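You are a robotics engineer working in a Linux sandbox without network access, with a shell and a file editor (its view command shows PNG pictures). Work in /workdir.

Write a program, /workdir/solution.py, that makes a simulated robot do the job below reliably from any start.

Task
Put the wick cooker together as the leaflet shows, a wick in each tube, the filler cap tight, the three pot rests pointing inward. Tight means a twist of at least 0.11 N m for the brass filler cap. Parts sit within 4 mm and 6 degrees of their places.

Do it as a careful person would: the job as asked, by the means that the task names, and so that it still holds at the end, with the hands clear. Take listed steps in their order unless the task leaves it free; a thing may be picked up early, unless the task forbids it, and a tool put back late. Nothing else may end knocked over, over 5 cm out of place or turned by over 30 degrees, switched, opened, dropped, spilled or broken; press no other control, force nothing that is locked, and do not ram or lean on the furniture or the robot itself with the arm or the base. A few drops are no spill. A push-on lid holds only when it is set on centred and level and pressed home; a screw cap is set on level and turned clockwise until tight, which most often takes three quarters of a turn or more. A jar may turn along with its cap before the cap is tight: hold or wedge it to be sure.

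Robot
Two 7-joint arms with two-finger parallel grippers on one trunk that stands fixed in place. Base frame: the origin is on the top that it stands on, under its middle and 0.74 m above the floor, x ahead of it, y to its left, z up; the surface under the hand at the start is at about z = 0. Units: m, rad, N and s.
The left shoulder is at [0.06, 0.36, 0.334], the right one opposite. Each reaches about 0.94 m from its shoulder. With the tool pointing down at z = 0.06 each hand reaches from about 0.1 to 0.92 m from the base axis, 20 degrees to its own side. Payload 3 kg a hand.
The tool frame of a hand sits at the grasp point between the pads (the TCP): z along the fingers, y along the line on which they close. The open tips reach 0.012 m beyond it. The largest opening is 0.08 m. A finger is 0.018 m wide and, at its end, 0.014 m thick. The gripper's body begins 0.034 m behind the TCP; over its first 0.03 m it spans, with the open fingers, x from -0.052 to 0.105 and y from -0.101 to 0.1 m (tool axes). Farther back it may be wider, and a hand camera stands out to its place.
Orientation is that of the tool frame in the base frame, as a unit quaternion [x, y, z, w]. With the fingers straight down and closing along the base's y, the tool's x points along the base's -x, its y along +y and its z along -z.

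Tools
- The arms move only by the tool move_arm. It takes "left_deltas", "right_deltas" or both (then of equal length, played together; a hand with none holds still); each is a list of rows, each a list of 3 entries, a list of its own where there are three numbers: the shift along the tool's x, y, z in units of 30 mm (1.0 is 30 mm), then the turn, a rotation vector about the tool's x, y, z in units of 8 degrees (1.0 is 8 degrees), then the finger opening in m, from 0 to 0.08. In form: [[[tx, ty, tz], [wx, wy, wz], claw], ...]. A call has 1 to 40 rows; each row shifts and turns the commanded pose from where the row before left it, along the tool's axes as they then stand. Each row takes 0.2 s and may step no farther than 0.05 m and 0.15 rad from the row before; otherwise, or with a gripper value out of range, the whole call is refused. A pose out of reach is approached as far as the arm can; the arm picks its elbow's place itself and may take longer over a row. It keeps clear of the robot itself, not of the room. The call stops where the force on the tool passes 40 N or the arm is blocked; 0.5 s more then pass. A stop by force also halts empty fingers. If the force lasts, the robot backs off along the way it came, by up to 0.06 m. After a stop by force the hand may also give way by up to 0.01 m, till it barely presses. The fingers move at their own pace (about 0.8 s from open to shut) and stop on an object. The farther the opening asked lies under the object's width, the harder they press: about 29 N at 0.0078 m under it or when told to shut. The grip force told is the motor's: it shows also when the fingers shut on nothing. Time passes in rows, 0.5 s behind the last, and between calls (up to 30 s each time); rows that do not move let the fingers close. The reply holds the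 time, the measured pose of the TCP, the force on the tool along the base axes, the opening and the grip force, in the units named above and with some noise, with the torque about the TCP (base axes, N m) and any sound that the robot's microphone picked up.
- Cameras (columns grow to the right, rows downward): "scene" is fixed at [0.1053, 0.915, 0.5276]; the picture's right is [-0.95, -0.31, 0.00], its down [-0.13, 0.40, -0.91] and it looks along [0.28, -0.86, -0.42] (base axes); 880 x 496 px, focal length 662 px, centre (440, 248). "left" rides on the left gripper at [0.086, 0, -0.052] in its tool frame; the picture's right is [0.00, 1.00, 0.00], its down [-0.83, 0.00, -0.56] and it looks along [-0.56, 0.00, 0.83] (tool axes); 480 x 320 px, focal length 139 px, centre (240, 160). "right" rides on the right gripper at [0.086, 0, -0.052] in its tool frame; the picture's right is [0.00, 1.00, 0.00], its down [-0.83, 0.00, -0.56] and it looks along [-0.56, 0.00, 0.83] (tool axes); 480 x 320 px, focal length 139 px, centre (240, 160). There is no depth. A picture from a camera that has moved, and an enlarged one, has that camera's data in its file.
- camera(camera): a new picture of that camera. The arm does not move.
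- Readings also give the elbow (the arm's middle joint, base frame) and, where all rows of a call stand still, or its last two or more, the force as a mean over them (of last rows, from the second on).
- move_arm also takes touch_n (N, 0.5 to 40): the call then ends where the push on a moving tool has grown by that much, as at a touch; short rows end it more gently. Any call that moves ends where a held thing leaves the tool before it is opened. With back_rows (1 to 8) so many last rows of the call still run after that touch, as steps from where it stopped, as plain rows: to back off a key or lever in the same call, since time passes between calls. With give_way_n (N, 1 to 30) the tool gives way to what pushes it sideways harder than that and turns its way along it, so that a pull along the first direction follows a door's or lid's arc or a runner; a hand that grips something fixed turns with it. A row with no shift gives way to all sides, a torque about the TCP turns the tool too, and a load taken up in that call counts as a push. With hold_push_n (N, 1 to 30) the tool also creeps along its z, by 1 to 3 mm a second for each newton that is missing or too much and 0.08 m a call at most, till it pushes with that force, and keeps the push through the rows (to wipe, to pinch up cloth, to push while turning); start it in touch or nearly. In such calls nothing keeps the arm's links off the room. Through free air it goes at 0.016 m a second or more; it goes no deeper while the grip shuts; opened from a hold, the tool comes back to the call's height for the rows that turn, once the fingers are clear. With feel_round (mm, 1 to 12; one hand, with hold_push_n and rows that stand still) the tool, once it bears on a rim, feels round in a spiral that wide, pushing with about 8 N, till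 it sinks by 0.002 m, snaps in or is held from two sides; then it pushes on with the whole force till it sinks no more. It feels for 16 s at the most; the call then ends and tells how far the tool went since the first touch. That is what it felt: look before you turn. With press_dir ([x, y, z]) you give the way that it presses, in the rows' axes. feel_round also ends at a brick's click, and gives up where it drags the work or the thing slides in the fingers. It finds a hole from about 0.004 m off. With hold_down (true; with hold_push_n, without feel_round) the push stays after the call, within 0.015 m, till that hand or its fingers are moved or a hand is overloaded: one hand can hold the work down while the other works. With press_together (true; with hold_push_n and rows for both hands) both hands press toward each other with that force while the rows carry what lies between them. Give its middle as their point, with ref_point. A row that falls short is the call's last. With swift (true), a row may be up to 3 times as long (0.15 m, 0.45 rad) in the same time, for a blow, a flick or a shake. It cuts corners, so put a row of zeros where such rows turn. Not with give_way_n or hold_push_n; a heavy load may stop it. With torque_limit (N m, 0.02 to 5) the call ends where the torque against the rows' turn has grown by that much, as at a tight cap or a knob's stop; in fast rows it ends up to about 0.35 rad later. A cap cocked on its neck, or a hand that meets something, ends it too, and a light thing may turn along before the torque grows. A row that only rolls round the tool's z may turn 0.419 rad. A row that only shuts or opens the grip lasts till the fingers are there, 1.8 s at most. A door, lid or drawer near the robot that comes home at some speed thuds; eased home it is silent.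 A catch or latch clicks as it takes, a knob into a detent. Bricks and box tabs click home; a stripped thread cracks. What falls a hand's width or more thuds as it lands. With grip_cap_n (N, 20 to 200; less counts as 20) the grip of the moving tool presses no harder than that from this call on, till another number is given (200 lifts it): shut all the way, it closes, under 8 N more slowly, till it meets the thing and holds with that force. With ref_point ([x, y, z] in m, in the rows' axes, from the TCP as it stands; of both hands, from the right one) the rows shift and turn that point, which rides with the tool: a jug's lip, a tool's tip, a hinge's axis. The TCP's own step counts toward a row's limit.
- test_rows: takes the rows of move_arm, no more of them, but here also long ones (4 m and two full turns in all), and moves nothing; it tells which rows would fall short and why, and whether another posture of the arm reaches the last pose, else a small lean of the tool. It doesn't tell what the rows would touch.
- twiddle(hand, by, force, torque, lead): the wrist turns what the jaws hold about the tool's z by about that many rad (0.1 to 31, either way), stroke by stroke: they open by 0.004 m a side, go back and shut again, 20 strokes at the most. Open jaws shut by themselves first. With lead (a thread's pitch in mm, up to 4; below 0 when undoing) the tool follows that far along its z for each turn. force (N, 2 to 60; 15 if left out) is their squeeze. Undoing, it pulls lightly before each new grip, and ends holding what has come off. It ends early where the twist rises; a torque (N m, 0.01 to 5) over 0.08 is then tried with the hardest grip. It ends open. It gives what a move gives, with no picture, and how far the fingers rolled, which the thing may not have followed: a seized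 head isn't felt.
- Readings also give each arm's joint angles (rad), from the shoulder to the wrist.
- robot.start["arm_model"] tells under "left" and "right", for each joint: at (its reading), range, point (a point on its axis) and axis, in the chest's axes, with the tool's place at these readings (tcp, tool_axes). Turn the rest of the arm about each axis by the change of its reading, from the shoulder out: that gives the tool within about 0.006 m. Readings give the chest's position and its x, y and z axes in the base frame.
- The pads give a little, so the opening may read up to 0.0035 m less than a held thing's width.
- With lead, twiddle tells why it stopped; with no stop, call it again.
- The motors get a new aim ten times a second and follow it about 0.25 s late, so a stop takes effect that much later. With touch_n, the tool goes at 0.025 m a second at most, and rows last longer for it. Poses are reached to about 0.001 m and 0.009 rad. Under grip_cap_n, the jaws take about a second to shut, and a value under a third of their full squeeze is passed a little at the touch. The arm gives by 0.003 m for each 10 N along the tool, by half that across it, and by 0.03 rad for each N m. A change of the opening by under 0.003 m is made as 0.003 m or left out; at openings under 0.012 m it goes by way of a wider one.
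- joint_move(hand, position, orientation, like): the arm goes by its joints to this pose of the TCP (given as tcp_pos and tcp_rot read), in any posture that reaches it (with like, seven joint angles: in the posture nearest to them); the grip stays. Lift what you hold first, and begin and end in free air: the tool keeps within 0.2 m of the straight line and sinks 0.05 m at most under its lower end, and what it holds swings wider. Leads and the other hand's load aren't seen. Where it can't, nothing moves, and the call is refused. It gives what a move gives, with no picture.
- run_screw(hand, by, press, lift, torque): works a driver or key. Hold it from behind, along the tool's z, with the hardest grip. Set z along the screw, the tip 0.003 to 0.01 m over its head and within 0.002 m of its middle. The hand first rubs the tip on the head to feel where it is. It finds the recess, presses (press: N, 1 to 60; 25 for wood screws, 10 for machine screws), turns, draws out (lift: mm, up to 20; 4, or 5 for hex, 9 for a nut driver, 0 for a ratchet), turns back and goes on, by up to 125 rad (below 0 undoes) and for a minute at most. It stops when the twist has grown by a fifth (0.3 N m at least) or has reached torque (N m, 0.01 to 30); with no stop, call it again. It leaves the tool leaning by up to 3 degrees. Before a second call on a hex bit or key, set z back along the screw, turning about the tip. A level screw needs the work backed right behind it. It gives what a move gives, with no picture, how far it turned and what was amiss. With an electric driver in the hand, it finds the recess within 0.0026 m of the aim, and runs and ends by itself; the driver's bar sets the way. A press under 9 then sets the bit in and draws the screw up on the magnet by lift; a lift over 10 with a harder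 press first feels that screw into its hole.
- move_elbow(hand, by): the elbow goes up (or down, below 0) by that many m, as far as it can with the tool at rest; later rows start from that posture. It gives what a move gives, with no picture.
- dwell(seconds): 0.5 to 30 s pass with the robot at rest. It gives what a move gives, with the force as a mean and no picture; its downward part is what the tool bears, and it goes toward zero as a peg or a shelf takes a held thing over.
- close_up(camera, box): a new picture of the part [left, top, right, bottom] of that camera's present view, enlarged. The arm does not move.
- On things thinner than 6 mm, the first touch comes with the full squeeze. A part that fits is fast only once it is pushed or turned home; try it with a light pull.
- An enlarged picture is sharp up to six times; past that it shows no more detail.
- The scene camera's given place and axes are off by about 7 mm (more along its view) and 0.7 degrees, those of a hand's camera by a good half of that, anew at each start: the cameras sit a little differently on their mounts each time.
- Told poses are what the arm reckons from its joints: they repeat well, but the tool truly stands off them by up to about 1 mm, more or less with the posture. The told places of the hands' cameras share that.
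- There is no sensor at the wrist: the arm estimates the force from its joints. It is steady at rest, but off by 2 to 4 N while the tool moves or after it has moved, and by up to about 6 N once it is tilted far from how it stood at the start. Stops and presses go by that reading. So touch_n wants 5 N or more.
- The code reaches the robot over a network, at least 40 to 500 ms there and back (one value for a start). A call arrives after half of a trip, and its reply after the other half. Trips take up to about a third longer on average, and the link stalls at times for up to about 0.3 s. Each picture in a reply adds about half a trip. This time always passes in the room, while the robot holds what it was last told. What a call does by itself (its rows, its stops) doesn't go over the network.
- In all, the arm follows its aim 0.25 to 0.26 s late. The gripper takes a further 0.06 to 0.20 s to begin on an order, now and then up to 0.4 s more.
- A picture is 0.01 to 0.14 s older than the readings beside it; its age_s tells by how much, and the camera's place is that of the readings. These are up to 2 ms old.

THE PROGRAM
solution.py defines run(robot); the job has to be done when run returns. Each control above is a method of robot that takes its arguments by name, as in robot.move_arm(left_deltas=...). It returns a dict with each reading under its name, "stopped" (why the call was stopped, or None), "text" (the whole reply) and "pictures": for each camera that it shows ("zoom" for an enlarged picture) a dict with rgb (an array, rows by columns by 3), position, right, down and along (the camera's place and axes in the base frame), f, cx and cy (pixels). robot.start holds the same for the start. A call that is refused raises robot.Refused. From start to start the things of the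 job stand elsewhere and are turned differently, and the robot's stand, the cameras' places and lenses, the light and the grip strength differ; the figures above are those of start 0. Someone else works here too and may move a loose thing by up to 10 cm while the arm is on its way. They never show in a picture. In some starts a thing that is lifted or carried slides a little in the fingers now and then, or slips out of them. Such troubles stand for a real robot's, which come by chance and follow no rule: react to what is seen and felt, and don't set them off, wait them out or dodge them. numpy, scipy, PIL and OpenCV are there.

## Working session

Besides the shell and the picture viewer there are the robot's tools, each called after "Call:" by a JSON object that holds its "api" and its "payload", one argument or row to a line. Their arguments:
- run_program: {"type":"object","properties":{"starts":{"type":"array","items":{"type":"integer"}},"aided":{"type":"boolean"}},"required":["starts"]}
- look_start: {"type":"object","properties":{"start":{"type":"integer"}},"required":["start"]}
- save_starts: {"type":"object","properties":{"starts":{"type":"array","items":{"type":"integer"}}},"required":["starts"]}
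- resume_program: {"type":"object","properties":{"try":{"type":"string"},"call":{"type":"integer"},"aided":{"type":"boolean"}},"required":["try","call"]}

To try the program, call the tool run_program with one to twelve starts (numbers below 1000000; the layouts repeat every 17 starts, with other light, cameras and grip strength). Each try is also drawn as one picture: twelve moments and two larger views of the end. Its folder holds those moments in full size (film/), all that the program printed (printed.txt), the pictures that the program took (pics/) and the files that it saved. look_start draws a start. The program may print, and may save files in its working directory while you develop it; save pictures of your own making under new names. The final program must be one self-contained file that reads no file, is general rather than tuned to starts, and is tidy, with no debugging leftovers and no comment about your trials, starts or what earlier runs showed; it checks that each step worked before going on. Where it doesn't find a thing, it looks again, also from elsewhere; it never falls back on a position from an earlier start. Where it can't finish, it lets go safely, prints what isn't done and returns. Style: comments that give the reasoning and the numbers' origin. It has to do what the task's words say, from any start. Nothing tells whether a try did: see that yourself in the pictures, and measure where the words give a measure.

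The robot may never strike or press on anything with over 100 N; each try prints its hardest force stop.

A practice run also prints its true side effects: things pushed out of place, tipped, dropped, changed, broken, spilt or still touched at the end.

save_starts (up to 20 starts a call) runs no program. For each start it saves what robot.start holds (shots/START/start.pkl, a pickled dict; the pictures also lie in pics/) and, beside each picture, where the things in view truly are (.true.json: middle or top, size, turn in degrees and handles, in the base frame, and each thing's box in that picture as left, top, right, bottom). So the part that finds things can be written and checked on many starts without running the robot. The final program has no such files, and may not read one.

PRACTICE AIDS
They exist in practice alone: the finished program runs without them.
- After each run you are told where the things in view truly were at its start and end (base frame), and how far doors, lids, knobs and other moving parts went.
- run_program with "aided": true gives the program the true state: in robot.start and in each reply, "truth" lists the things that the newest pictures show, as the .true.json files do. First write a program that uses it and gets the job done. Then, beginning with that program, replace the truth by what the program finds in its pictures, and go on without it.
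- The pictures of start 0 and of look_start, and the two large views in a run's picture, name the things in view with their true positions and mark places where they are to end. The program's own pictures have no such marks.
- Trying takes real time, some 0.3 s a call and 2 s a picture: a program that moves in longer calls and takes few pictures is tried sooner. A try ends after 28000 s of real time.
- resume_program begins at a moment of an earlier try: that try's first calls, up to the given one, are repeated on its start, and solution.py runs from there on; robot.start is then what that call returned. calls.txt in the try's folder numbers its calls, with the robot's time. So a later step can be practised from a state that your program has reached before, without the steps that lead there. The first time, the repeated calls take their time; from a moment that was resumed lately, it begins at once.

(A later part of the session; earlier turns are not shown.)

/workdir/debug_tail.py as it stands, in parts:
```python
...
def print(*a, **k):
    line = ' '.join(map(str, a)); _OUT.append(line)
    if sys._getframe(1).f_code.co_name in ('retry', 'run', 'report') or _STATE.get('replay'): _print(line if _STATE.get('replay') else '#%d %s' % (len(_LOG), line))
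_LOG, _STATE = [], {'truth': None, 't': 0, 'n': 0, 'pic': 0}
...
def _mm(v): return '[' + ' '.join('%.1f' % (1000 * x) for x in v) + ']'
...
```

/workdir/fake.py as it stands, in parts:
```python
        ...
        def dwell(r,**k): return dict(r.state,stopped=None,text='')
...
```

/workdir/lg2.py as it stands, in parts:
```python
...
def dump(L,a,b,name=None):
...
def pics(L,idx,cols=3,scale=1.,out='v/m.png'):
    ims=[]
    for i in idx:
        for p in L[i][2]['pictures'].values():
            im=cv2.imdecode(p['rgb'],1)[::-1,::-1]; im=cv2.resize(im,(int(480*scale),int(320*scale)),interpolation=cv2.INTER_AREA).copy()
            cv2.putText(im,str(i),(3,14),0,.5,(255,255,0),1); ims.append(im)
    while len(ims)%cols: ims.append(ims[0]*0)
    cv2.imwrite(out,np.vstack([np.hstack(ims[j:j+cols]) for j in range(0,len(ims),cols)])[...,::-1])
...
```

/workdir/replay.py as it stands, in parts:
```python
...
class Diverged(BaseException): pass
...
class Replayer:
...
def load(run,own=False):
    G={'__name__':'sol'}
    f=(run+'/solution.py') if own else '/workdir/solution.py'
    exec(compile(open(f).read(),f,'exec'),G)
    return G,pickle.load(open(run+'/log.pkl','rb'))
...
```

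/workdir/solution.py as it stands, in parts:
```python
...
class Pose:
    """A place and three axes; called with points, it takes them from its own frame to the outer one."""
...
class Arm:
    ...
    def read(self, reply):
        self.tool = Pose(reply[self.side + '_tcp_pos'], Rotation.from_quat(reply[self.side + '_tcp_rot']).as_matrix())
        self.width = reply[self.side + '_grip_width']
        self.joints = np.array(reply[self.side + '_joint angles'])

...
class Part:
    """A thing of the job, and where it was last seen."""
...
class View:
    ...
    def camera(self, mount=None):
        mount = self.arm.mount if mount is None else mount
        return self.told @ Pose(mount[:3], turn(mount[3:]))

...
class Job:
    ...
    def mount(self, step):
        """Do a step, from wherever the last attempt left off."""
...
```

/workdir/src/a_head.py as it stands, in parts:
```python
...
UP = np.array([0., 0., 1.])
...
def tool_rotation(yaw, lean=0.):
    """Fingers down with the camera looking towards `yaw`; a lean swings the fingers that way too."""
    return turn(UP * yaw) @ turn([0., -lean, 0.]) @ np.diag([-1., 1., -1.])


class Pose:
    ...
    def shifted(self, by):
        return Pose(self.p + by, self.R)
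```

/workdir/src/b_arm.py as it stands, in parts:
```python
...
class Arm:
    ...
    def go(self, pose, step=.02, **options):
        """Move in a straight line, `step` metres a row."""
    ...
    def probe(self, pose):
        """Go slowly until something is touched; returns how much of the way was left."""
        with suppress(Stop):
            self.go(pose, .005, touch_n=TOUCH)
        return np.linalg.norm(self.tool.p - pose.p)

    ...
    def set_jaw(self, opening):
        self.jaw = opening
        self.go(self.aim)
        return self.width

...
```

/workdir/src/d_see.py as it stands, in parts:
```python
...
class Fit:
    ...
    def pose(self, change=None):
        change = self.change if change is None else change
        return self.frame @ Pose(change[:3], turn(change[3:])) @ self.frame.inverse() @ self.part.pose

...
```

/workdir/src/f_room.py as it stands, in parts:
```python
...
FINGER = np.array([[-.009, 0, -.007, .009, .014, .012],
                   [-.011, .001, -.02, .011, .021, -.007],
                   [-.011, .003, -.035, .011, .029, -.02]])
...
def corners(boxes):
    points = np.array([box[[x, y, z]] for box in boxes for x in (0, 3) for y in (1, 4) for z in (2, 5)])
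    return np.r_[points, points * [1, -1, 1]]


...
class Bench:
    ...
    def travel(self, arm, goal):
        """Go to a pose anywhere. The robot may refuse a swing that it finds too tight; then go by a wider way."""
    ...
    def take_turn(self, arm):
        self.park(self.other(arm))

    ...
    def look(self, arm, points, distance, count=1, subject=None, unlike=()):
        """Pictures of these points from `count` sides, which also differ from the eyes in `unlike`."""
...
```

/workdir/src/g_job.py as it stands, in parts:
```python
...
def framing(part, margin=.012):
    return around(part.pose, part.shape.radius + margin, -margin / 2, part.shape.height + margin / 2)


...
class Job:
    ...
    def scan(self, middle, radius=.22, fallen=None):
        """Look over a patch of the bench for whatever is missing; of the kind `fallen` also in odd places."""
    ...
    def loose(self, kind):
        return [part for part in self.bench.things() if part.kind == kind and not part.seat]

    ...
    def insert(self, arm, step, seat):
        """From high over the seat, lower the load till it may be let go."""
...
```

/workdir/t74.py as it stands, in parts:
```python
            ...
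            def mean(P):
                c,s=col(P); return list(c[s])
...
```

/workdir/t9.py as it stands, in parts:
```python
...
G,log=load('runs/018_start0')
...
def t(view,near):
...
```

View /workdir/v/m.png

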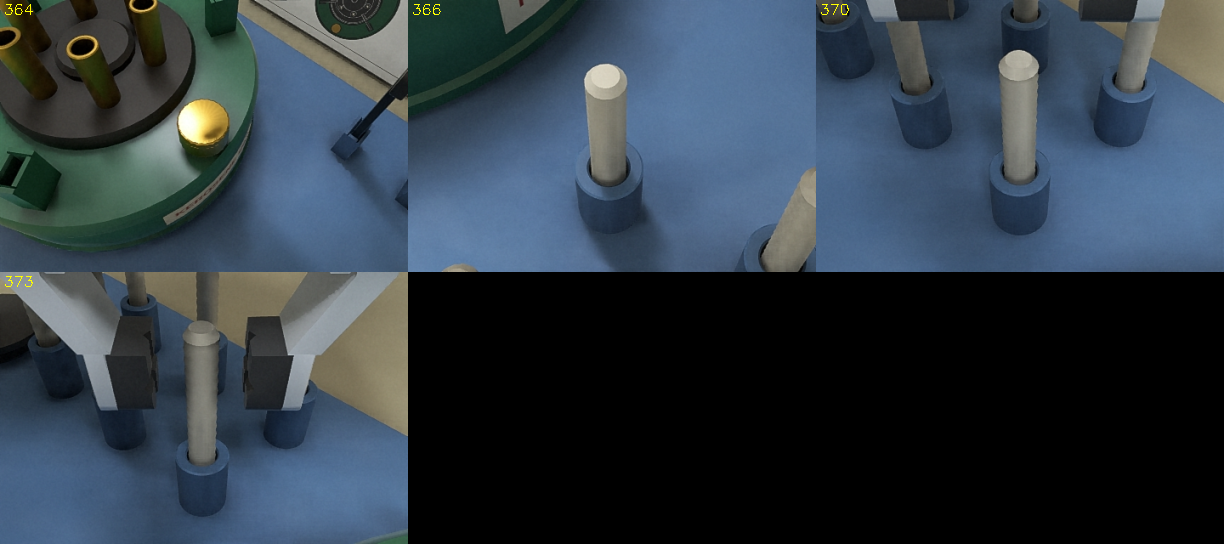

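```bash
cd /workdir; awk '/== rest/{f=1} f' runs/054_start44/debug.txt | grep -v "fit #" | cut -c1-150 | head -120; python lg2.py 054:44 392 404 | cut -c1-200
```

```text
== rest  call 360 t 692 cpu 91
  plan right [ 0.4541 -0.1476  0.128 ] lean -2 yaw 179
  plan right [ 0.4521 -0.1465  0.128 ] lean -3 yaw 180
  picked call 373 w 0.0051
== rest  call 391 t 735 cpu 94
  plan right [ 0.4537 -0.1971  0.1279] lean -1 yaw 180
  plan right [ 0.4521 -0.1965  0.1279] lean -3 yaw 180
  picked call 401 w 0.0051
   STOP 402 joint_move stopped (right hand): the held thing left the tool; the commanded pose is now the measured one
   SOUND 402 None 004, 1.0, 0.0002], [-0.0001, -0.0002, 1.0]] heard: thud stopped (right hand): the held thing left the tool; the commanded pose is no
Trying again: a part slipped out of the right hand.
== rest  call 403 t 753 cpu 95
  scan [ 0.4606 -0.0418  0.    ]
  plan right [ 0.4536 -0.2474  0.1281] lean -2 yaw 179
  plan right [ 0.452  -0.2464  0.1281] lean -3 yaw 180
  picked call 419 w 0.0051
== rest  call 456 t 844 cpu 125
  push right [0.4784 0.1241 0.0239] lean -20 yaw -0 way [ 0.0017 -0.0199  0.    ] call 456
Trying again: no pot rest was found within reach.
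== rest  call 462 t 893 cpu 184
  scan [0.4841 0.0404 0.    ]
  push left [0.4797 0.112  0.0239] lean -20 yaw -0 way [ 0.0018 -0.0199 -0.    ] call 474
Trying again: no pot rest was found within reach.
== rest  call 481 t 956 cpu 271
  scan [0.4859 0.0283 0.    ]
  push left [ 0.4939 -0.0693  0.0251] lean -0 yaw -0 way [-0.0019  0.0199  0.    ] call 489
Trying again: no pot rest was found within reach.
== rest  call 495 t 1011 cpu 359
  scan [0.4856 0.0175 0.    ]
  scan [0.3603 0.0165 0.    ]
  push left [ 0.4904 -0.0377  0.0528] lean -0 yaw 150 way [-0.0041  0.0196  0.    ] call 508
Trying again: no pot rest was found within reach.
== rest  call 514 t 1100 cpu 453
  scan [ 0.4844 -0.0054  0.    ]
  scan [0.3603 0.0165 0.    ]
  scan [ 0.3913 -0.2033  0.    ]
  push right [ 0.4934 -0.0898  0.0215] lean -0 yaw -0 way [-0.0015  0.0199  0.    ] call 543
Trying again: no pot rest was found within reach.
== rest  call 549 t 1238 cpu 590
  scan [ 0.4871 -0.0061  0.    ]
  scan [0.3603 0.0165 0.    ]
  scan [ 0.3913 -0.2033  0.    ]
  push right [ 0.4936 -0.0897  0.0215] lean -0 yaw -0 way [-0.0016  0.0199  0.    ] call 575
Trying again: no pot rest was found within reach.
== rest  call 581 t 1372 cpu 733
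  scan [ 0.487  -0.0059  0.    ]
  scan [0.3603 0.0165 0.    ]
  scan [ 0.3913 -0.2033  0.    ]
  scan [0.3594 0.2165 0.    ]
Trying again: no pot rest was found within reach.
== rest  call 617 t 1488 cpu 882
  scan [0.4739 0.0334 0.    ]
  scan [0.3603 0.0165 0.    ]
  push right [ 0.4898 -0.0379  0.0558] lean -0 yaw 150 way [-0.0039  0.0196  0.    ] call 629
Trying again: no pot rest was found within reach.
== rest  call 639 t 1604 cpu 968
  scan [ 0.4841 -0.0055  0.    ]
  scan [0.3603 0.0165 0.    ]
  scan [ 0.3913 -0.2033  0.    ]
  scan [0.3594 0.2165 0.    ]
  scan [ 0.3314 -0.2236  0.    ]
  scan [0.3292 0.2664 0.    ]
  push left [ 0.4764 -0.0526  0.0407] lean -0 yaw 165 way [ 0.0013  0.02   -0.    ] call 696
Trying again: no pot rest was found within reach.
== rest  call 702 t 1871 cpu 1207
  scan [0.4821 0.0283 0.    ]
  scan [0.3603 0.0165 0.    ]
  scan [0.3594 0.2165 0.    ]
  scan [ 0.3913 -0.2033  0.    ]
  scan [0.3292 0.2664 0.    ]
  scan [ 0.3314 -0.2236  0.    ]
  scan [0.1603 0.0156 0.    ]
  scan [0.1594 0.2156 0.    ]
  scan [ 0.1613 -0.1844  0.    ]
  scan [0.3584 0.4365 0.    ]
  scan [ 0.3623 -0.4035  0.    ]
  scan [0.1584 0.4356 0.    ]
  scan [ 0.1623 -0.4044  0.    ]
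Trying again: no pot rest was found within reach.
== rest  call 822 t 2349 cpu 1556
  scan [ 0.3314 -0.2236  0.    ]
Trying again: no pot rest was found within reach.
== rest  call 828 t 2385 cpu 1615
  scan [0.4865 0.0143 0.    ]
Giving up: no pot rest was found within reach. Not mounted: pot rest.
calls 839 t 2466 cpu 1692
392 close_up []
393 move_ r 1 {} [ 0.4598 -0.1937  0.1689] z [-0.001  0.002 -1.   ] F [-0.4, 2.9, -1.0] w 0.0251 
394 joint r 0 {} [ 0.4508 -0.1964  0.1625] z [ 0.046 -0.002 -0.999] F [-0.3, 0.3, 1.1] w 0.0251 
395 close_up []
396 move_ r 1 {} [ 0.4509 -0.1964  0.1626] z [ 0.046 -0.002 -0.999] F [-0.3, 0.3, 1.1] w 0.0251 
397 move_ r 10 {'touch_n': 6.0} [ 0.452  -0.1968  0.1272] z [ 0.046 -0.002 -0.999] F [-0.7, 0.7, -0.1] w 0.0251 
398 close_up []
399 move_ r 1 {} [ 0.452  -0.1967  0.1273] z [ 0.046 -0.002 -0.999] F [-0.6, 0.7, 0.0] w 0.0051 
400 move_ r 8 {} [ 0.4523 -0.1964  0.1678] z [ 0.046 -0.002 -0.999] F [-1.8, -0.5, -1.4] w 0.0051 
401 move_ r 8 {} [ 0.4519 -0.1966  0.2798] z [ 0.046 -0.002 -0.999] F [-0.1, 1.3, -1.6] w 0.0051 
402 joint r 0 {} [ 0.46   -0.0414  0.319 ] z [ 0.012 -0.008 -1.   ] F [-0.1, -0.3, 0.3] w 0.0 stopped (right hand): the held thing left the tool; the comm
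403 joint r 0 {} [ 0.5302 -0.0422  0.2681] z [ 0.002 -0.002 -1.   ] F [0.3, 0.4, 0.0] w 0.0 
404 close_up []
```

```bash
cd /workdir; python - <<'EOF'
import pickle
from lg2 import pics
L=pickle.load(open('runs/054_start44/log.pkl','rb'))
idx=[i for i in range(403,840) if i<len(L) and not isinstance(L[i][2],str) and L[i][2].get('pictures')]
print(idx[:60])
sel=[idx[0],idx[1],idx[2]]+[min(i for i in idx if i>k) for k in (462,466,481,485,495,499,514,549,617)]
pics(L,sel,3,.9)
EOF
python lg2.py 054:44 456 461 >/tmp/o; python - <<'EOF'
import pickle,sys
sys.path.insert(0,'/workdir')
from lg2 import dump
L=pickle.load(open('/workdir/runs/054_start44/log.pkl','rb'))
for a,b in((457,461),(477,480),(491,494),(510,513)): dump(L,a,b)
EOF
```

```text
[404, 406, 408, 410, 413, 416, 421, 422, 423, 424, 427, 428, 429, 430, 433, 436, 439, 443, 447, 450, 452, 455, 467, 470, 473, 483, 485, 488, 497, 499, 501, 503, 505, 507, 518, 521, 523, 528, 531, 533, 537, 540, 542, 551, 553, 556, 560, 563, 565, 569, 572, 574, 583, 585, 588, 592, 595, 597, 601, 604]
457 joint r 0 {} [0.4787 0.1241 0.1602] z [-0.343  0.002 -0.939] F [0.4, 1.7, 1.1] w 0.0 
458 move_ r 20 {'touch_n': 10.0} [0.4788 0.1244 0.0737] z [-0.343 -0.    -0.939] F [-0.7, 2.2, 2.6] w 0.0 
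459 move_ r 12 {'touch_n': 6.0} [0.4786 0.1243 0.024 ] z [-0.343 -0.    -0.939] F [0.6, 2.5, -1.3] w 0.0 
460 move_ r 7 {'touch_n': 6.0} [0.4812 0.1045 0.0242] z [-0.343 -0.    -0.939] F [0.7, 3.8, -0.9] w 0.0 
461 move_ r 10 {} [0.4804 0.1057 0.0842] z [-0.343 -0.    -0.939] F [1.3, 2.3, 0.1] w 0.0 
477 move_ l 26 {'touch_n': 10.0} [0.4795 0.112  0.0741] z [-0.344  0.    -0.939] F [0.1, 2.0, 0.9] w 0.0 
478 move_ l 13 {'touch_n': 6.0} [0.4799 0.1117 0.0235] z [-0.344  0.    -0.939] F [1.7, 1.2, 1.9] w 0.0 
479 move_ l 6 {'touch_n': 6.0} [0.4813 0.0927 0.024 ] z [-0.344  0.002 -0.939] F [1.8, 2.2, 1.6] w 0.0 
480 move_ l 10 {} [0.4809 0.0936 0.084 ] z [-0.343  0.002 -0.939] F [2.1, 2.8, 0.6] w 0.0 
491 move_ l 19 {'touch_n': 10.0} [ 0.494  -0.0693  0.0748] z [ 0.     0.295 -0.956] F [1.3, 1.1, 2.9] w 0.0 
492 move_ l 12 {'touch_n': 6.0} [ 0.4935 -0.0691  0.0243] z [ 0.     0.295 -0.956] F [1.7, 1.0, 2.2] w 0.0 
493 move_ l 6 {'touch_n': 6.0} [ 0.4916 -0.0492  0.0251] z [ 0.     0.293 -0.956] F [2.3, 0.1, 2.5] w 0.0 
494 move_ l 10 {} [ 0.4917 -0.0515  0.0846] z [ 0.     0.295 -0.956] F [1.4, 0.7, 1.6] w 0.0 
510 move_ l 14 {'touch_n': 10.0} [ 0.4905 -0.0373  0.1029] z [ 0.148  0.257 -0.955] F [1.8, 0.6, 2.5] w 0.0 
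511 move_ l 13 {'touch_n': 6.0} [ 0.4905 -0.038   0.0529] z [ 0.146  0.256 -0.956] F [2.2, 1.8, 3.1] w 0.0 
512 move_ l 7 {'touch_n': 6.0} [ 0.4861 -0.0184  0.0529] z [ 0.146  0.256 -0.956] F [1.7, -0.2, 2.7] w 0.0 
513 move_ l 10 {} [ 0.4863 -0.0199  0.1133] z [ 0.146  0.256 -0.956] F [2.0, 1.8, 1.7] w 0.0 
```

View /workdir/v/m.png

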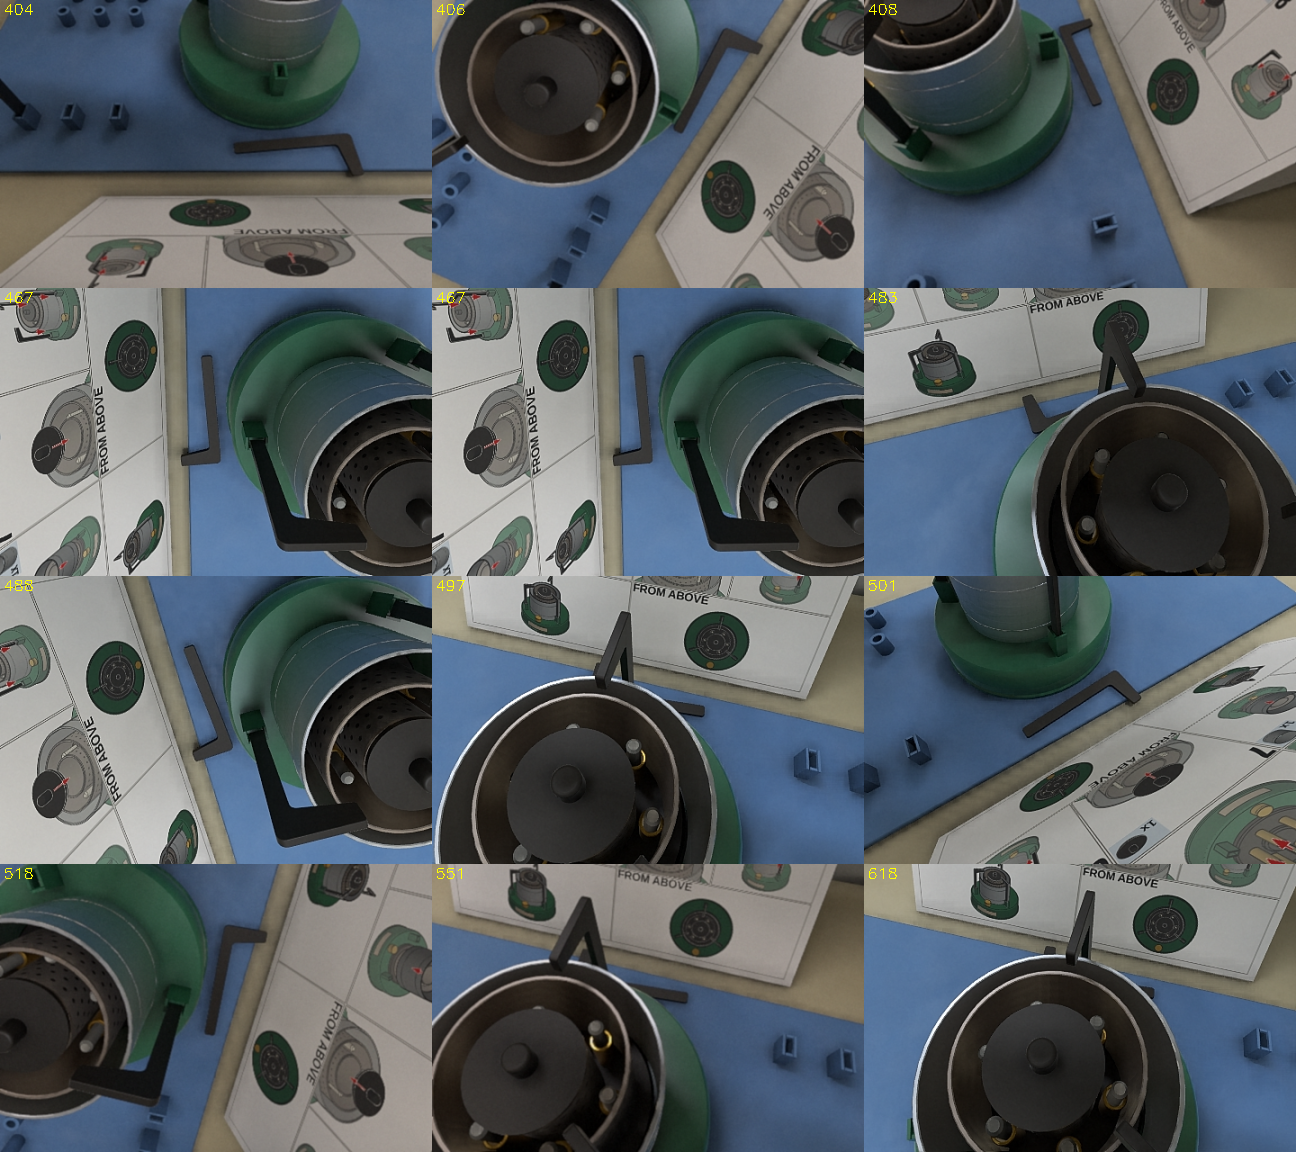

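```bash
cd /workdir; cat t40.py t41.py replay.py; cat t46.py; sed -n 452,458p runs/054_start44/calls.txt; grep -c REFUSED runs/054_start44/debug.txt
```

```text
"""replay a run with its own program and dump the job's state at given calls: python t40.py RUN:START call..."""
import sys,glob,pickle,numpy as np,replay
run=glob.glob('runs/'+sys.argv[1].replace(':','_start'))[0]; stops=sorted(map(int,sys.argv[2:]))
G,log=replay.load(run,True); G['_print']=lambda *a:None
jobs=[]; init=G['Job'].__init__
def i2(j,r): jobs.append(j); init(j,r)
G['Job'].__init__=i2
class R(replay.Replayer):
    def __getattr__(s,name):
        f=replay.Replayer.__getattr__(s,name)
        def call(**kw):
            if s.i in stops:
                j=jobs[0]; b=j.bench; P=lambda p:p and (p.p,p.R)
                pickle.dump(dict(board=P(b.board),tank=P(b.tank.pose),holders=b.holders,floor=b.floor,parts=[(p.kind,P(p.pose),P(p.seat),p.lost) for p in b.parts],call=s.i),open('v/state_%s_%d.pkl'%(sys.argv[1].replace(':','_'),s.i),'wb'))
                print('saved',s.i)
                if s.i==stops[-1]: raise replay.Diverged('done')
            return f(**kw)
        return call
R.__name__='Replayer'
try: G['run'](R(log))
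except replay.Diverged as e: print(e)
"""job from a saved state, with the current library"""
import pickle,numpy as np,t24
def job(G,name,call):
    r=t24.Run(G,name); st=pickle.load(open('v/state_%s_%d.pkl'%(name.replace(':','_'),call),'rb'))
    class Robot: start=t24.unpack(r.L[0][2])
    j=G['Job'](Robot); b=j.bench; P=lambda p:p and G['Pose'](*p)
    b.board=P(st['board']); b.tank=G['Part']('tank',P(st['tank'])); b.holders=st['holders']; b.floor=st['floor']
    for k,p,s,l in st['parts']:
        part=G['Part'](k,P(p)); part.seat,part.lost=P(s),l; b.parts.append(part)
    return j,r
"""python replay.py runs/NNN_startS [own]  - replays a recorded run offline; stops where the calls differ"""
import sys,pickle,cv2,numpy as np
from geo import tile,show
class Diverged(BaseException): pass
def unpack(r):
    r=dict(r); r['pictures']={k:dict(p,rgb=cv2.imdecode(p['rgb'],1)) for k,p in r['pictures'].items()}; return r
class Replayer:
    replay=1
    class Refused(Exception): pass
    def __init__(s,log,stop=None): s.log=log; s.i=0; s.start=unpack(log[0][2]); s.stop=stop
    def __getattr__(s,name):
        def call(**kw):
            s.i+=1
            if s.stop and s.i>s.stop: raise Diverged('stop')
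            if s.i>=len(s.log): raise Diverged('end of log; next call %s'%name)
            n,k,r=s.log[s.i]
            if n!=name or (name=='joint_move' and np.linalg.norm(np.subtract(k['position'],kw['position']))>.004): raise Diverged('call %d: %s vs recorded %s'%(s.i,name,n))
            if isinstance(r,str): raise s.Refused(r)
            return unpack(r)
        return call
def load(run,own=False):
    G={'__name__':'sol'}
    f=(run+'/solution.py') if own else '/workdir/solution.py'
    exec(compile(open(f).read(),f,'exec'),G)
    return G,pickle.load(open(run+'/log.pkl','rb'))
def play(G,log,stop=None):
    try: G['run'](Replayer(log,stop))
    except Diverged as e: print('DIVERGED',e)
if __name__=='__main__':
    play(*load(sys.argv[1].rstrip('/'),len(sys.argv)>2))
"""how often a part that has fallen on its way to the tank can be planned for"""
import sys,fake,time,numpy as np
from scipy.spatial import KDTree
def tweak(G,board,parts):
    rng=np.random.default_rng(s); Pose,turn,UP,Part=G['Pose'],G['turn'],G['UP'],G['Part']
    Job=G['Job']; ch=Job.choose; homes={}
    def c2(j,step):
        L=j.loose(step.kind); b=j.bench; homes.setdefault(step.kind,[p.pose.p.copy() for p in L])
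        if step.kind in K and len(L)==1:
            p=L[0]; keep=p.pose; res=[]; t=time.time()
            pts=np.vstack([t.skin() for t in b.things() if t is not p]+[b.holders]); tree=KDTree(pts[pts[:,2]<.07][:,:2])
            while len(res)<N:
                h=homes[step.kind][rng.integers(len(homes[step.kind]))]
                at=(h+rng.uniform(0,.7)*(b.tank.pose.p-h))*[1,1,0]+np.r_[rng.normal(0,.03,2),0]; at[2]=b.ground(at)+p.shape.flat
                p.pose=Pose(at,turn(UP*rng.uniform(0,6.3))@turn([rng.choice([-1,1])*np.pi/2,0,0]))@Pose(-p.shape.height/2*UP)
                dense=p.pose(np.r_[p.shape.creases[:,:3],np.linspace(0,p.shape.height,40)[:,None]*UP])
                if at[2]>.045 or tree.query(dense[:,:2])[0].min()<(.003 if p.kind=='rest' else p.shape.flat): continue
                if p.kind=='rest' and rng.random()<.4: 
                    p.pose=Pose(at*[1,1,0]+.033*UP,turn(UP*(np.arctan2(board.R[1,0],board.R[0,0])-np.pi/2+rng.normal(0,.3)))@turn([np.pi/2-.3,0,0]))@Pose(-.064*UP,turn(-UP*np.pi/2))
                    if tree.query(p.skin()[:,:2])[0].min()<.003: continue
                d0=(board.inverse()(at).round(3),(p.pose.R[:,2]@board.R).round(2)); tag='-'
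                for n in range(4):
                    r=j.plan_fallen(p,step,j.arms)
                    if r: tag=str(n) if n else '.'; break
                    try: arm,st,way=j.plan_push(p)
                    except G['Trouble']: tag='x'; break
                    u=way/np.linalg.norm(way); k=int(round((np.linalg.norm(way)-.004)/.008))
                    pt,w,ps=min([q for q in G['pushes'](p) if q[1]@u>.99],key=lambda q:np.linalg.norm(np.cross(q[0]-st.p,u)[2]))
                    p.pose=ps[min(k,len(ps))-1]
                res.append(tag)
                if tag in '-x' and V: print('   ',step.kind,*d0,tag,flush=True)
            print(s,step.kind,''.join(res),'%.0fs'%(time.time()-t),flush=True); p.pose=keep
        return ch(j,step)
    Job.choose=c2
V='v' in sys.argv; K=sys.argv[1].split(','); N=24
for s in map(int,[a for a in sys.argv[2:] if a!='v']): fake.dry(s,tweak=tweak)
452 840.0 s close_up
453 841.5 s move_arm
454 844.5 s joint_move
455 844.5 s close_up
456 875.7 s move_arm
457 880.6 s joint_move
458 885.1 s move_arm
0
```

```bash
cd /workdir; cat > t81.py <<'EOF'
"""replay a run with its own program and dump the whole job's state after given calls: python t81.py RUN:START call..."""
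import sys,glob,pickle,numpy as np,replay
run=glob.glob('runs/'+sys.argv[1].replace(':','_start'))[0]; stops=sorted(map(int,sys.argv[2:]))
G,log=replay.load(run,True); G['_print']=lambda *a:None
jobs=[]; init=G['Job'].__init__
def i2(j,r): jobs.append(j); init(j,r)
G['Job'].__init__=i2
def dump(i):
    j=jobs[0]; b=j.bench; P=lambda p:p and (p.p,p.R); ix=lambda p:b.parts.index(p) if p in b.parts else None
    pickle.dump(dict(start=log[0][2],board=P(b.board),tank=P(b.tank.pose),holders=b.holders,floor=b.floor,parts=[(p.kind,P(p.pose),P(p.seat),p.lost) for p in b.parts],call=i,
        arms=[dict(mount=a.mount,cast=a.cast,aim=P(a.aim),tool=P(a.tool),joints=a.joints,width=a.width,jaw=a.jaw,load=ix(a.load),hold=P(a.hold),grip=a.grip,source=a.source and (a.source.kind,P(a.source.pose))) for a in j.arms],
        steps=[(ix(s.part),s.done,s.chances) for s in j.steps]),open('v/full_%s_%d.pkl'%(sys.argv[1].replace(':','_'),i),'wb'))
    print('saved',i)
    if i==stops[-1]: raise replay.Diverged('done')
class R(replay.Replayer):
    def __getattr__(s,name):
        f=replay.Replayer.__getattr__(s,name)
        def call(**kw):
            if s.i in stops: dump(s.i)
            return f(**kw)
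        return call
R.__name__='Replayer'
try: G['run'](R(log))
except replay.Diverged as e: print(e)
EOF
cat > xstate.py <<'EOF'
import pickle
def restore(robot, name):
    st = pickle.load(open('/workdir/v/full_%s.pkl' % name, 'rb')); P = lambda p: p and Pose(*p)
    robot.start = dict(st['start'], pictures={k: dict(p, rgb=cv2.imdecode(p['rgb'], 1)) for k, p in st['start']['pictures'].items()})
    if '_LOG' in globals(): _LOG[:1] = [('start', {}, st['start'])]
    job = Job(robot); b = job.bench
    b.board, b.tank, b.holders, b.floor = P(st['board']), Part('tank', P(st['tank'])), st['holders'], st['floor']
    for k, p, s, l in st['parts']:
        part = Part(k, P(p)); part.seat, part.lost = P(s), l; b.parts.append(part)
    for a, d in zip(job.arms, st['arms']):
        a.mount, a.cast, a.aim, a.tool, a.joints, a.width, a.jaw, a.hold, a.grip = d['mount'], d['cast'], P(d['aim']), P(d['tool']), d['joints'], d['width'], d['jaw'], P(d['hold']), d['grip']
        a.load = None if d['load'] is None else b.parts[d['load']]; a.source = d['source'] and Part(d['source'][0], P(d['source'][1]))
        if '_LOG' in globals(): print('  mount', a.side, _mm(a.mount[:3]), np.degrees(a.mount[3:]).round(2))
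    for s, (p, done, ch) in zip(job.steps, st['steps']): s.part, s.done, s.chances = None if p is None else b.parts[p], done, ch
    if hasattr(robot, 'robot'): robot.dwell(seconds=.5)
    return job
def report(*a): print(*a)
def truth(robot, arm, *names):
    r = robot.camera(camera=arm.side)
    return [(t['name'][-4:], t['centre'], t['yaw'], t['tilt']) for t in r.get('truth') or [] if any(n in t['name'] for n in names) and t['centre'][2] < .1]
EOF
cat > xb.sh <<'EOF'
python - "$1" <<'PY'
import sys,glob
open('solution.py','w').write('\n\n'.join(open(f).read() for f in sorted(glob.glob('src/*.py')))+'\n'+open('xstate.py').read()+open(sys.argv[1]).read()+open('debug_tail.py').read())
PY
EOF
time python t81.py 054:44 403 455; python - <<'EOF'
import pickle,numpy as np
np.set_printoptions(suppress=True,precision=3)
st=pickle.load(open('/workdir/v/full_054_44_455.pkl','rb'))
for k,p,s,l in st['parts']:
    if k=='rest': print(p[0],p[1][:,2],p[1][:,0],bool(s),l)
print(st['board'][0],[s[1] for s in st['steps']])
EOF
```

```text
saved 403
saved 455
done
[ 0.32  -0.056  0.063] [0. 0. 1.] [ 0.486  0.874 -0.   ] True False
[0.447 0.019 0.063] [0. 0. 1.] [-1.    -0.016  0.   ] True False
[ 0.489 -0.023  0.01 ] [-0.084  0.996 -0.   ] [ 0.996  0.084 -0.   ] False False
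[0.36  0.017 0.   ] [True, True, True, True, True, True, True, True, True, True, True, True, True, False]
real	2m35.830s
user	2m35.753s
sys	0m0.220s
```

```bash
cd /workdir; cat > x82.py <<'EOF'
def run(robot):
    job = restore(robot, '054_44_455'); b = job.bench; arm = job.arms[0]
    rest = job.loose('rest')[0]
    b.take_turn(arm); arm.set_jaw(0)
    def drag(point, R, way, push):
        tool = Pose(point, R); low = tool(corners(FINGER)); low = low[low[:, 2] < low[:, 2].min() + .001].mean(0)
        tool = tool.shifted(point - low)
        b.travel(arm, tool.shifted(.04 * UP))
        before = truth(robot, arm, 'rest')
        short = arm.probe(tool.shifted(-.004 * UP))
        f0 = _LOG[-1][2]['right_contact_force']
        start = arm.aim.shifted(-push * UP)
        arm.go(start)
        f1 = _LOG[-1][2]['right_contact_force']
        try: arm.go(start.shifted(way), .01)
        except Stop as s: report(s)
        f2 = _LOG[-1][2]['right_contact_force']
        arm.go(arm.aim.shifted(.05 * UP))
        after = truth(robot, arm, 'rest')
        report('short %.4f' % short, f0, f1, f2, before, after)
        views = b.look(arm, framing(rest, .08), .25, 2, rest)
        rest.pose = rest.pose.shifted(np.subtract(after[0][1], before[0][1]) * [1, 1, 0]); dy = np.radians(after[0][2] - before[0][2]); 
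        return views
    drag(rest.pose([.003, 0, .118]) + .0025 * UP, tool_rotation(0, -.35), np.array([-.02, .1, 0]), .001)
    job.scan(np.array([.45, .14, 0]), .15, None); rest.lost = True; b.parts.remove(rest); job.scan(np.array([.45, .14, 0]), .15, 'rest'); rest = job.loose('rest')[0]
    drag(rest.pose([.003, 0, .118]) + .0025 * UP, tool_rotation(0, 0), np.array([-.06, .06, 0]), .000)
EOF
sh xb.sh x82.py
```

```text
(no output)
```

Call:
{"api": "resume_program", "payload": {
  "try": "054_start44",
  "call": 455,
  "aided": true
}}

```text
start 44: the program ran to its end; ended at 897 s after 32 calls; force stops 0; side effects: none; picture: runs/056_start44/film.png
truly, at the start (base frame, m): green fuel tank middle [0.362, 0.018, 0.062], turned -90.0 degrees; cotton wick middle [0.252, -0.152, 0.041], turned -90.0 degrees; cotton wick middle [0.252, -0.2, 0.041], turned -90.0 degrees; cotton wick middle [0.252, -0.248, 0.041], turned -90.0 degrees; cotton wick middle [0.302, -0.152, 0.041], turned -90.0 degrees; cotton wick middle [0.302, -0.2, 0.041], turned -90.0 degrees; cotton wick middle [0.302, -0.248, 0.041], turned -90.0 degrees; narrow burner sleeve middle [0.232, 0.338, 0.051], turned -7.0 degrees; wide burner sleeve middle [0.095, 0.124, 0.043], turned -91.0 degrees; wind shield middle [0.413, 0.272, 0.054], turned -113.0 degrees; flame spreader middle [0.262, -0.354, 0.018], turned -107.0 degrees; iron pot rest middle [0.438, -0.147, 0.072], turned 0.0 degrees; iron pot rest middle [0.439, -0.197, 0.072], turned 0.0 degrees; iron pot rest middle [0.439, -0.247, 0.072], turned 0.0 degrees; brass filler cap middle [0.515, -0.338, 0.013], turned 168.0 degrees; leaflet middle [0.633, 0.055, 0.133], turned -90.0 degrees
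truly, at the end (base frame, m): green fuel tank middle [0.362, 0.019, 0.062], turned -90.0 degrees; cotton wick middle [0.395, 0.0, 0.106], turned 121.0 degrees; cotton wick middle [0.362, 0.057, 0.106], turned -14.0 degrees; narrow burner sleeve middle [0.362, 0.02, 0.116], turned 68.0 degrees; wide burner sleeve middle [0.364, 0.019, 0.116], turned -103.0 degrees; wind shield middle [0.361, 0.017, 0.109], turned -144.0 degrees; flame spreader middle [0.361, 0.02, 0.163], turned -166.0 degrees; iron pot rest middle [0.328, -0.039, 0.127], turned -119.0 degrees; iron pot rest middle [0.484, 0.127, 0.011], turned -175.0 degrees; iron pot rest middle [0.429, 0.018, 0.127], turned 0.0 degrees; brass filler cap middle [0.275, 0.019, 0.074], turned 167.0 degrees; leaflet middle [0.633, 0.055, 0.133], turned -90.0 degrees; blue work board middle [0.362, 0.018, 0.018], turned -90.0 degrees
#11 short 0.0053 [1.3, 2.8, 2.2] [0.8, 2.8, 3.0] [1.6, 0.9, 3.6] [('rest', [0.5, 0.042, 0.011], -175.0, 90)] [('rest', [0.484, 0.127, 0.011], -175.0, 90)]
#33 Traceback (most recent call last):
  File "solution.py", line 2106, in run
    try: _run(_Recorder(robot))
         ~~~~^^^^^^^^^^^^^^^^^^
  File "solution.py", line 2044, in run
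    drag(rest.pose([.003, 0, .118]) + .0025 * UP, tool_rotation(0, 0), np.array([-.06, .06, 0]), .000)
    ~~~~^^^^^^^^^^^^^^^^^^^^^^^^^^^^^^^^^^^^^^^^^^^^^^^^^^^^^^^^^^^^^^^^^^^^^^^^^^^^^^^^^^^^^^^^^^^^^^
  File "solution.py", line 2026, in drag
    b.travel(arm, tool.shifted(.04 * UP))
    ~~~~~~~~^^^^^^^^^^^^^^^^^^^^^^^^^^^^^
  File "solution.py", line 1140, in travel
    self.follow(arm, *self.route(arm, goal, [[], open_air]))
                      ~~~~~~~~~~^^^^^^^^^^^^^^^^^^^^^^^^^^^
  File "solution.py", line 1116, in route
    raise Trouble('there is no clear way for the %s arm' % arm.side)
<run_path>.Trouble: there is no clear way for the right arm

#33 calls 33 t 896 cpu 35
```

```bash
cd /workdir; python lg2.py 056:44 1 12 | cut -c1-190
```

```text
1 dwell r 0 {'seconds': 0.5} [0.4455 0.0194 0.233 ] z [ 0.004 -0.    -1.   ] F [0.4, 1.1, -0.7] w 0.0161 
2 move_ r 1 {} [0.4455 0.0193 0.2329] z [ 0.004 -0.    -1.   ] F [0.4, 1.1, -0.6] w 0.0 
3 joint r 0 {} [0.4779 0.0939 0.1895] z [-0.341  0.002 -0.94 ] F [0.7, 2.2, 0.5] w 0.0 
4 move_ r 27 {'touch_n': 10.0} [0.4774 0.0947 0.067 ] z [-0.341  0.002 -0.94 ] F [-0.4, 1.9, -0.2] w 0.0 
5 camera []
6 move_ r 11 {'touch_n': 6.0} [0.478  0.0943 0.0278] z [-0.339  0.002 -0.941] F [1.3, 2.8, 2.2] w 0.0 stopped in row 11 (right hand): the force on the tool change
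7 move_ r 1 {} [0.4781 0.0944 0.0278] z [-0.339  0.002 -0.941] F [0.8, 2.8, 3.0] w 0.0 
8 move_ r 13 {} [0.4585 0.1949 0.0277] z [-0.339  0.    -0.941] F [1.6, 0.9, 3.6] w 0.0 
9 move_ r 5 {} [0.4576 0.1951 0.0765] z [-0.339  0.002 -0.941] F [1.5, 3.2, -0.5] w 0.0 
10 camera []
11 move_ r 7 {} [0.4582 0.1946 0.1598] z [-0.339  0.002 -0.941] F [0.3, 1.6, 0.4] w 0.0 
12 joint r 0 {} [0.4685 0.0679 0.178 ] z [-0.002  0.004 -1.   ] F [0.8, 1.6, -0.4] w 0.0 
```

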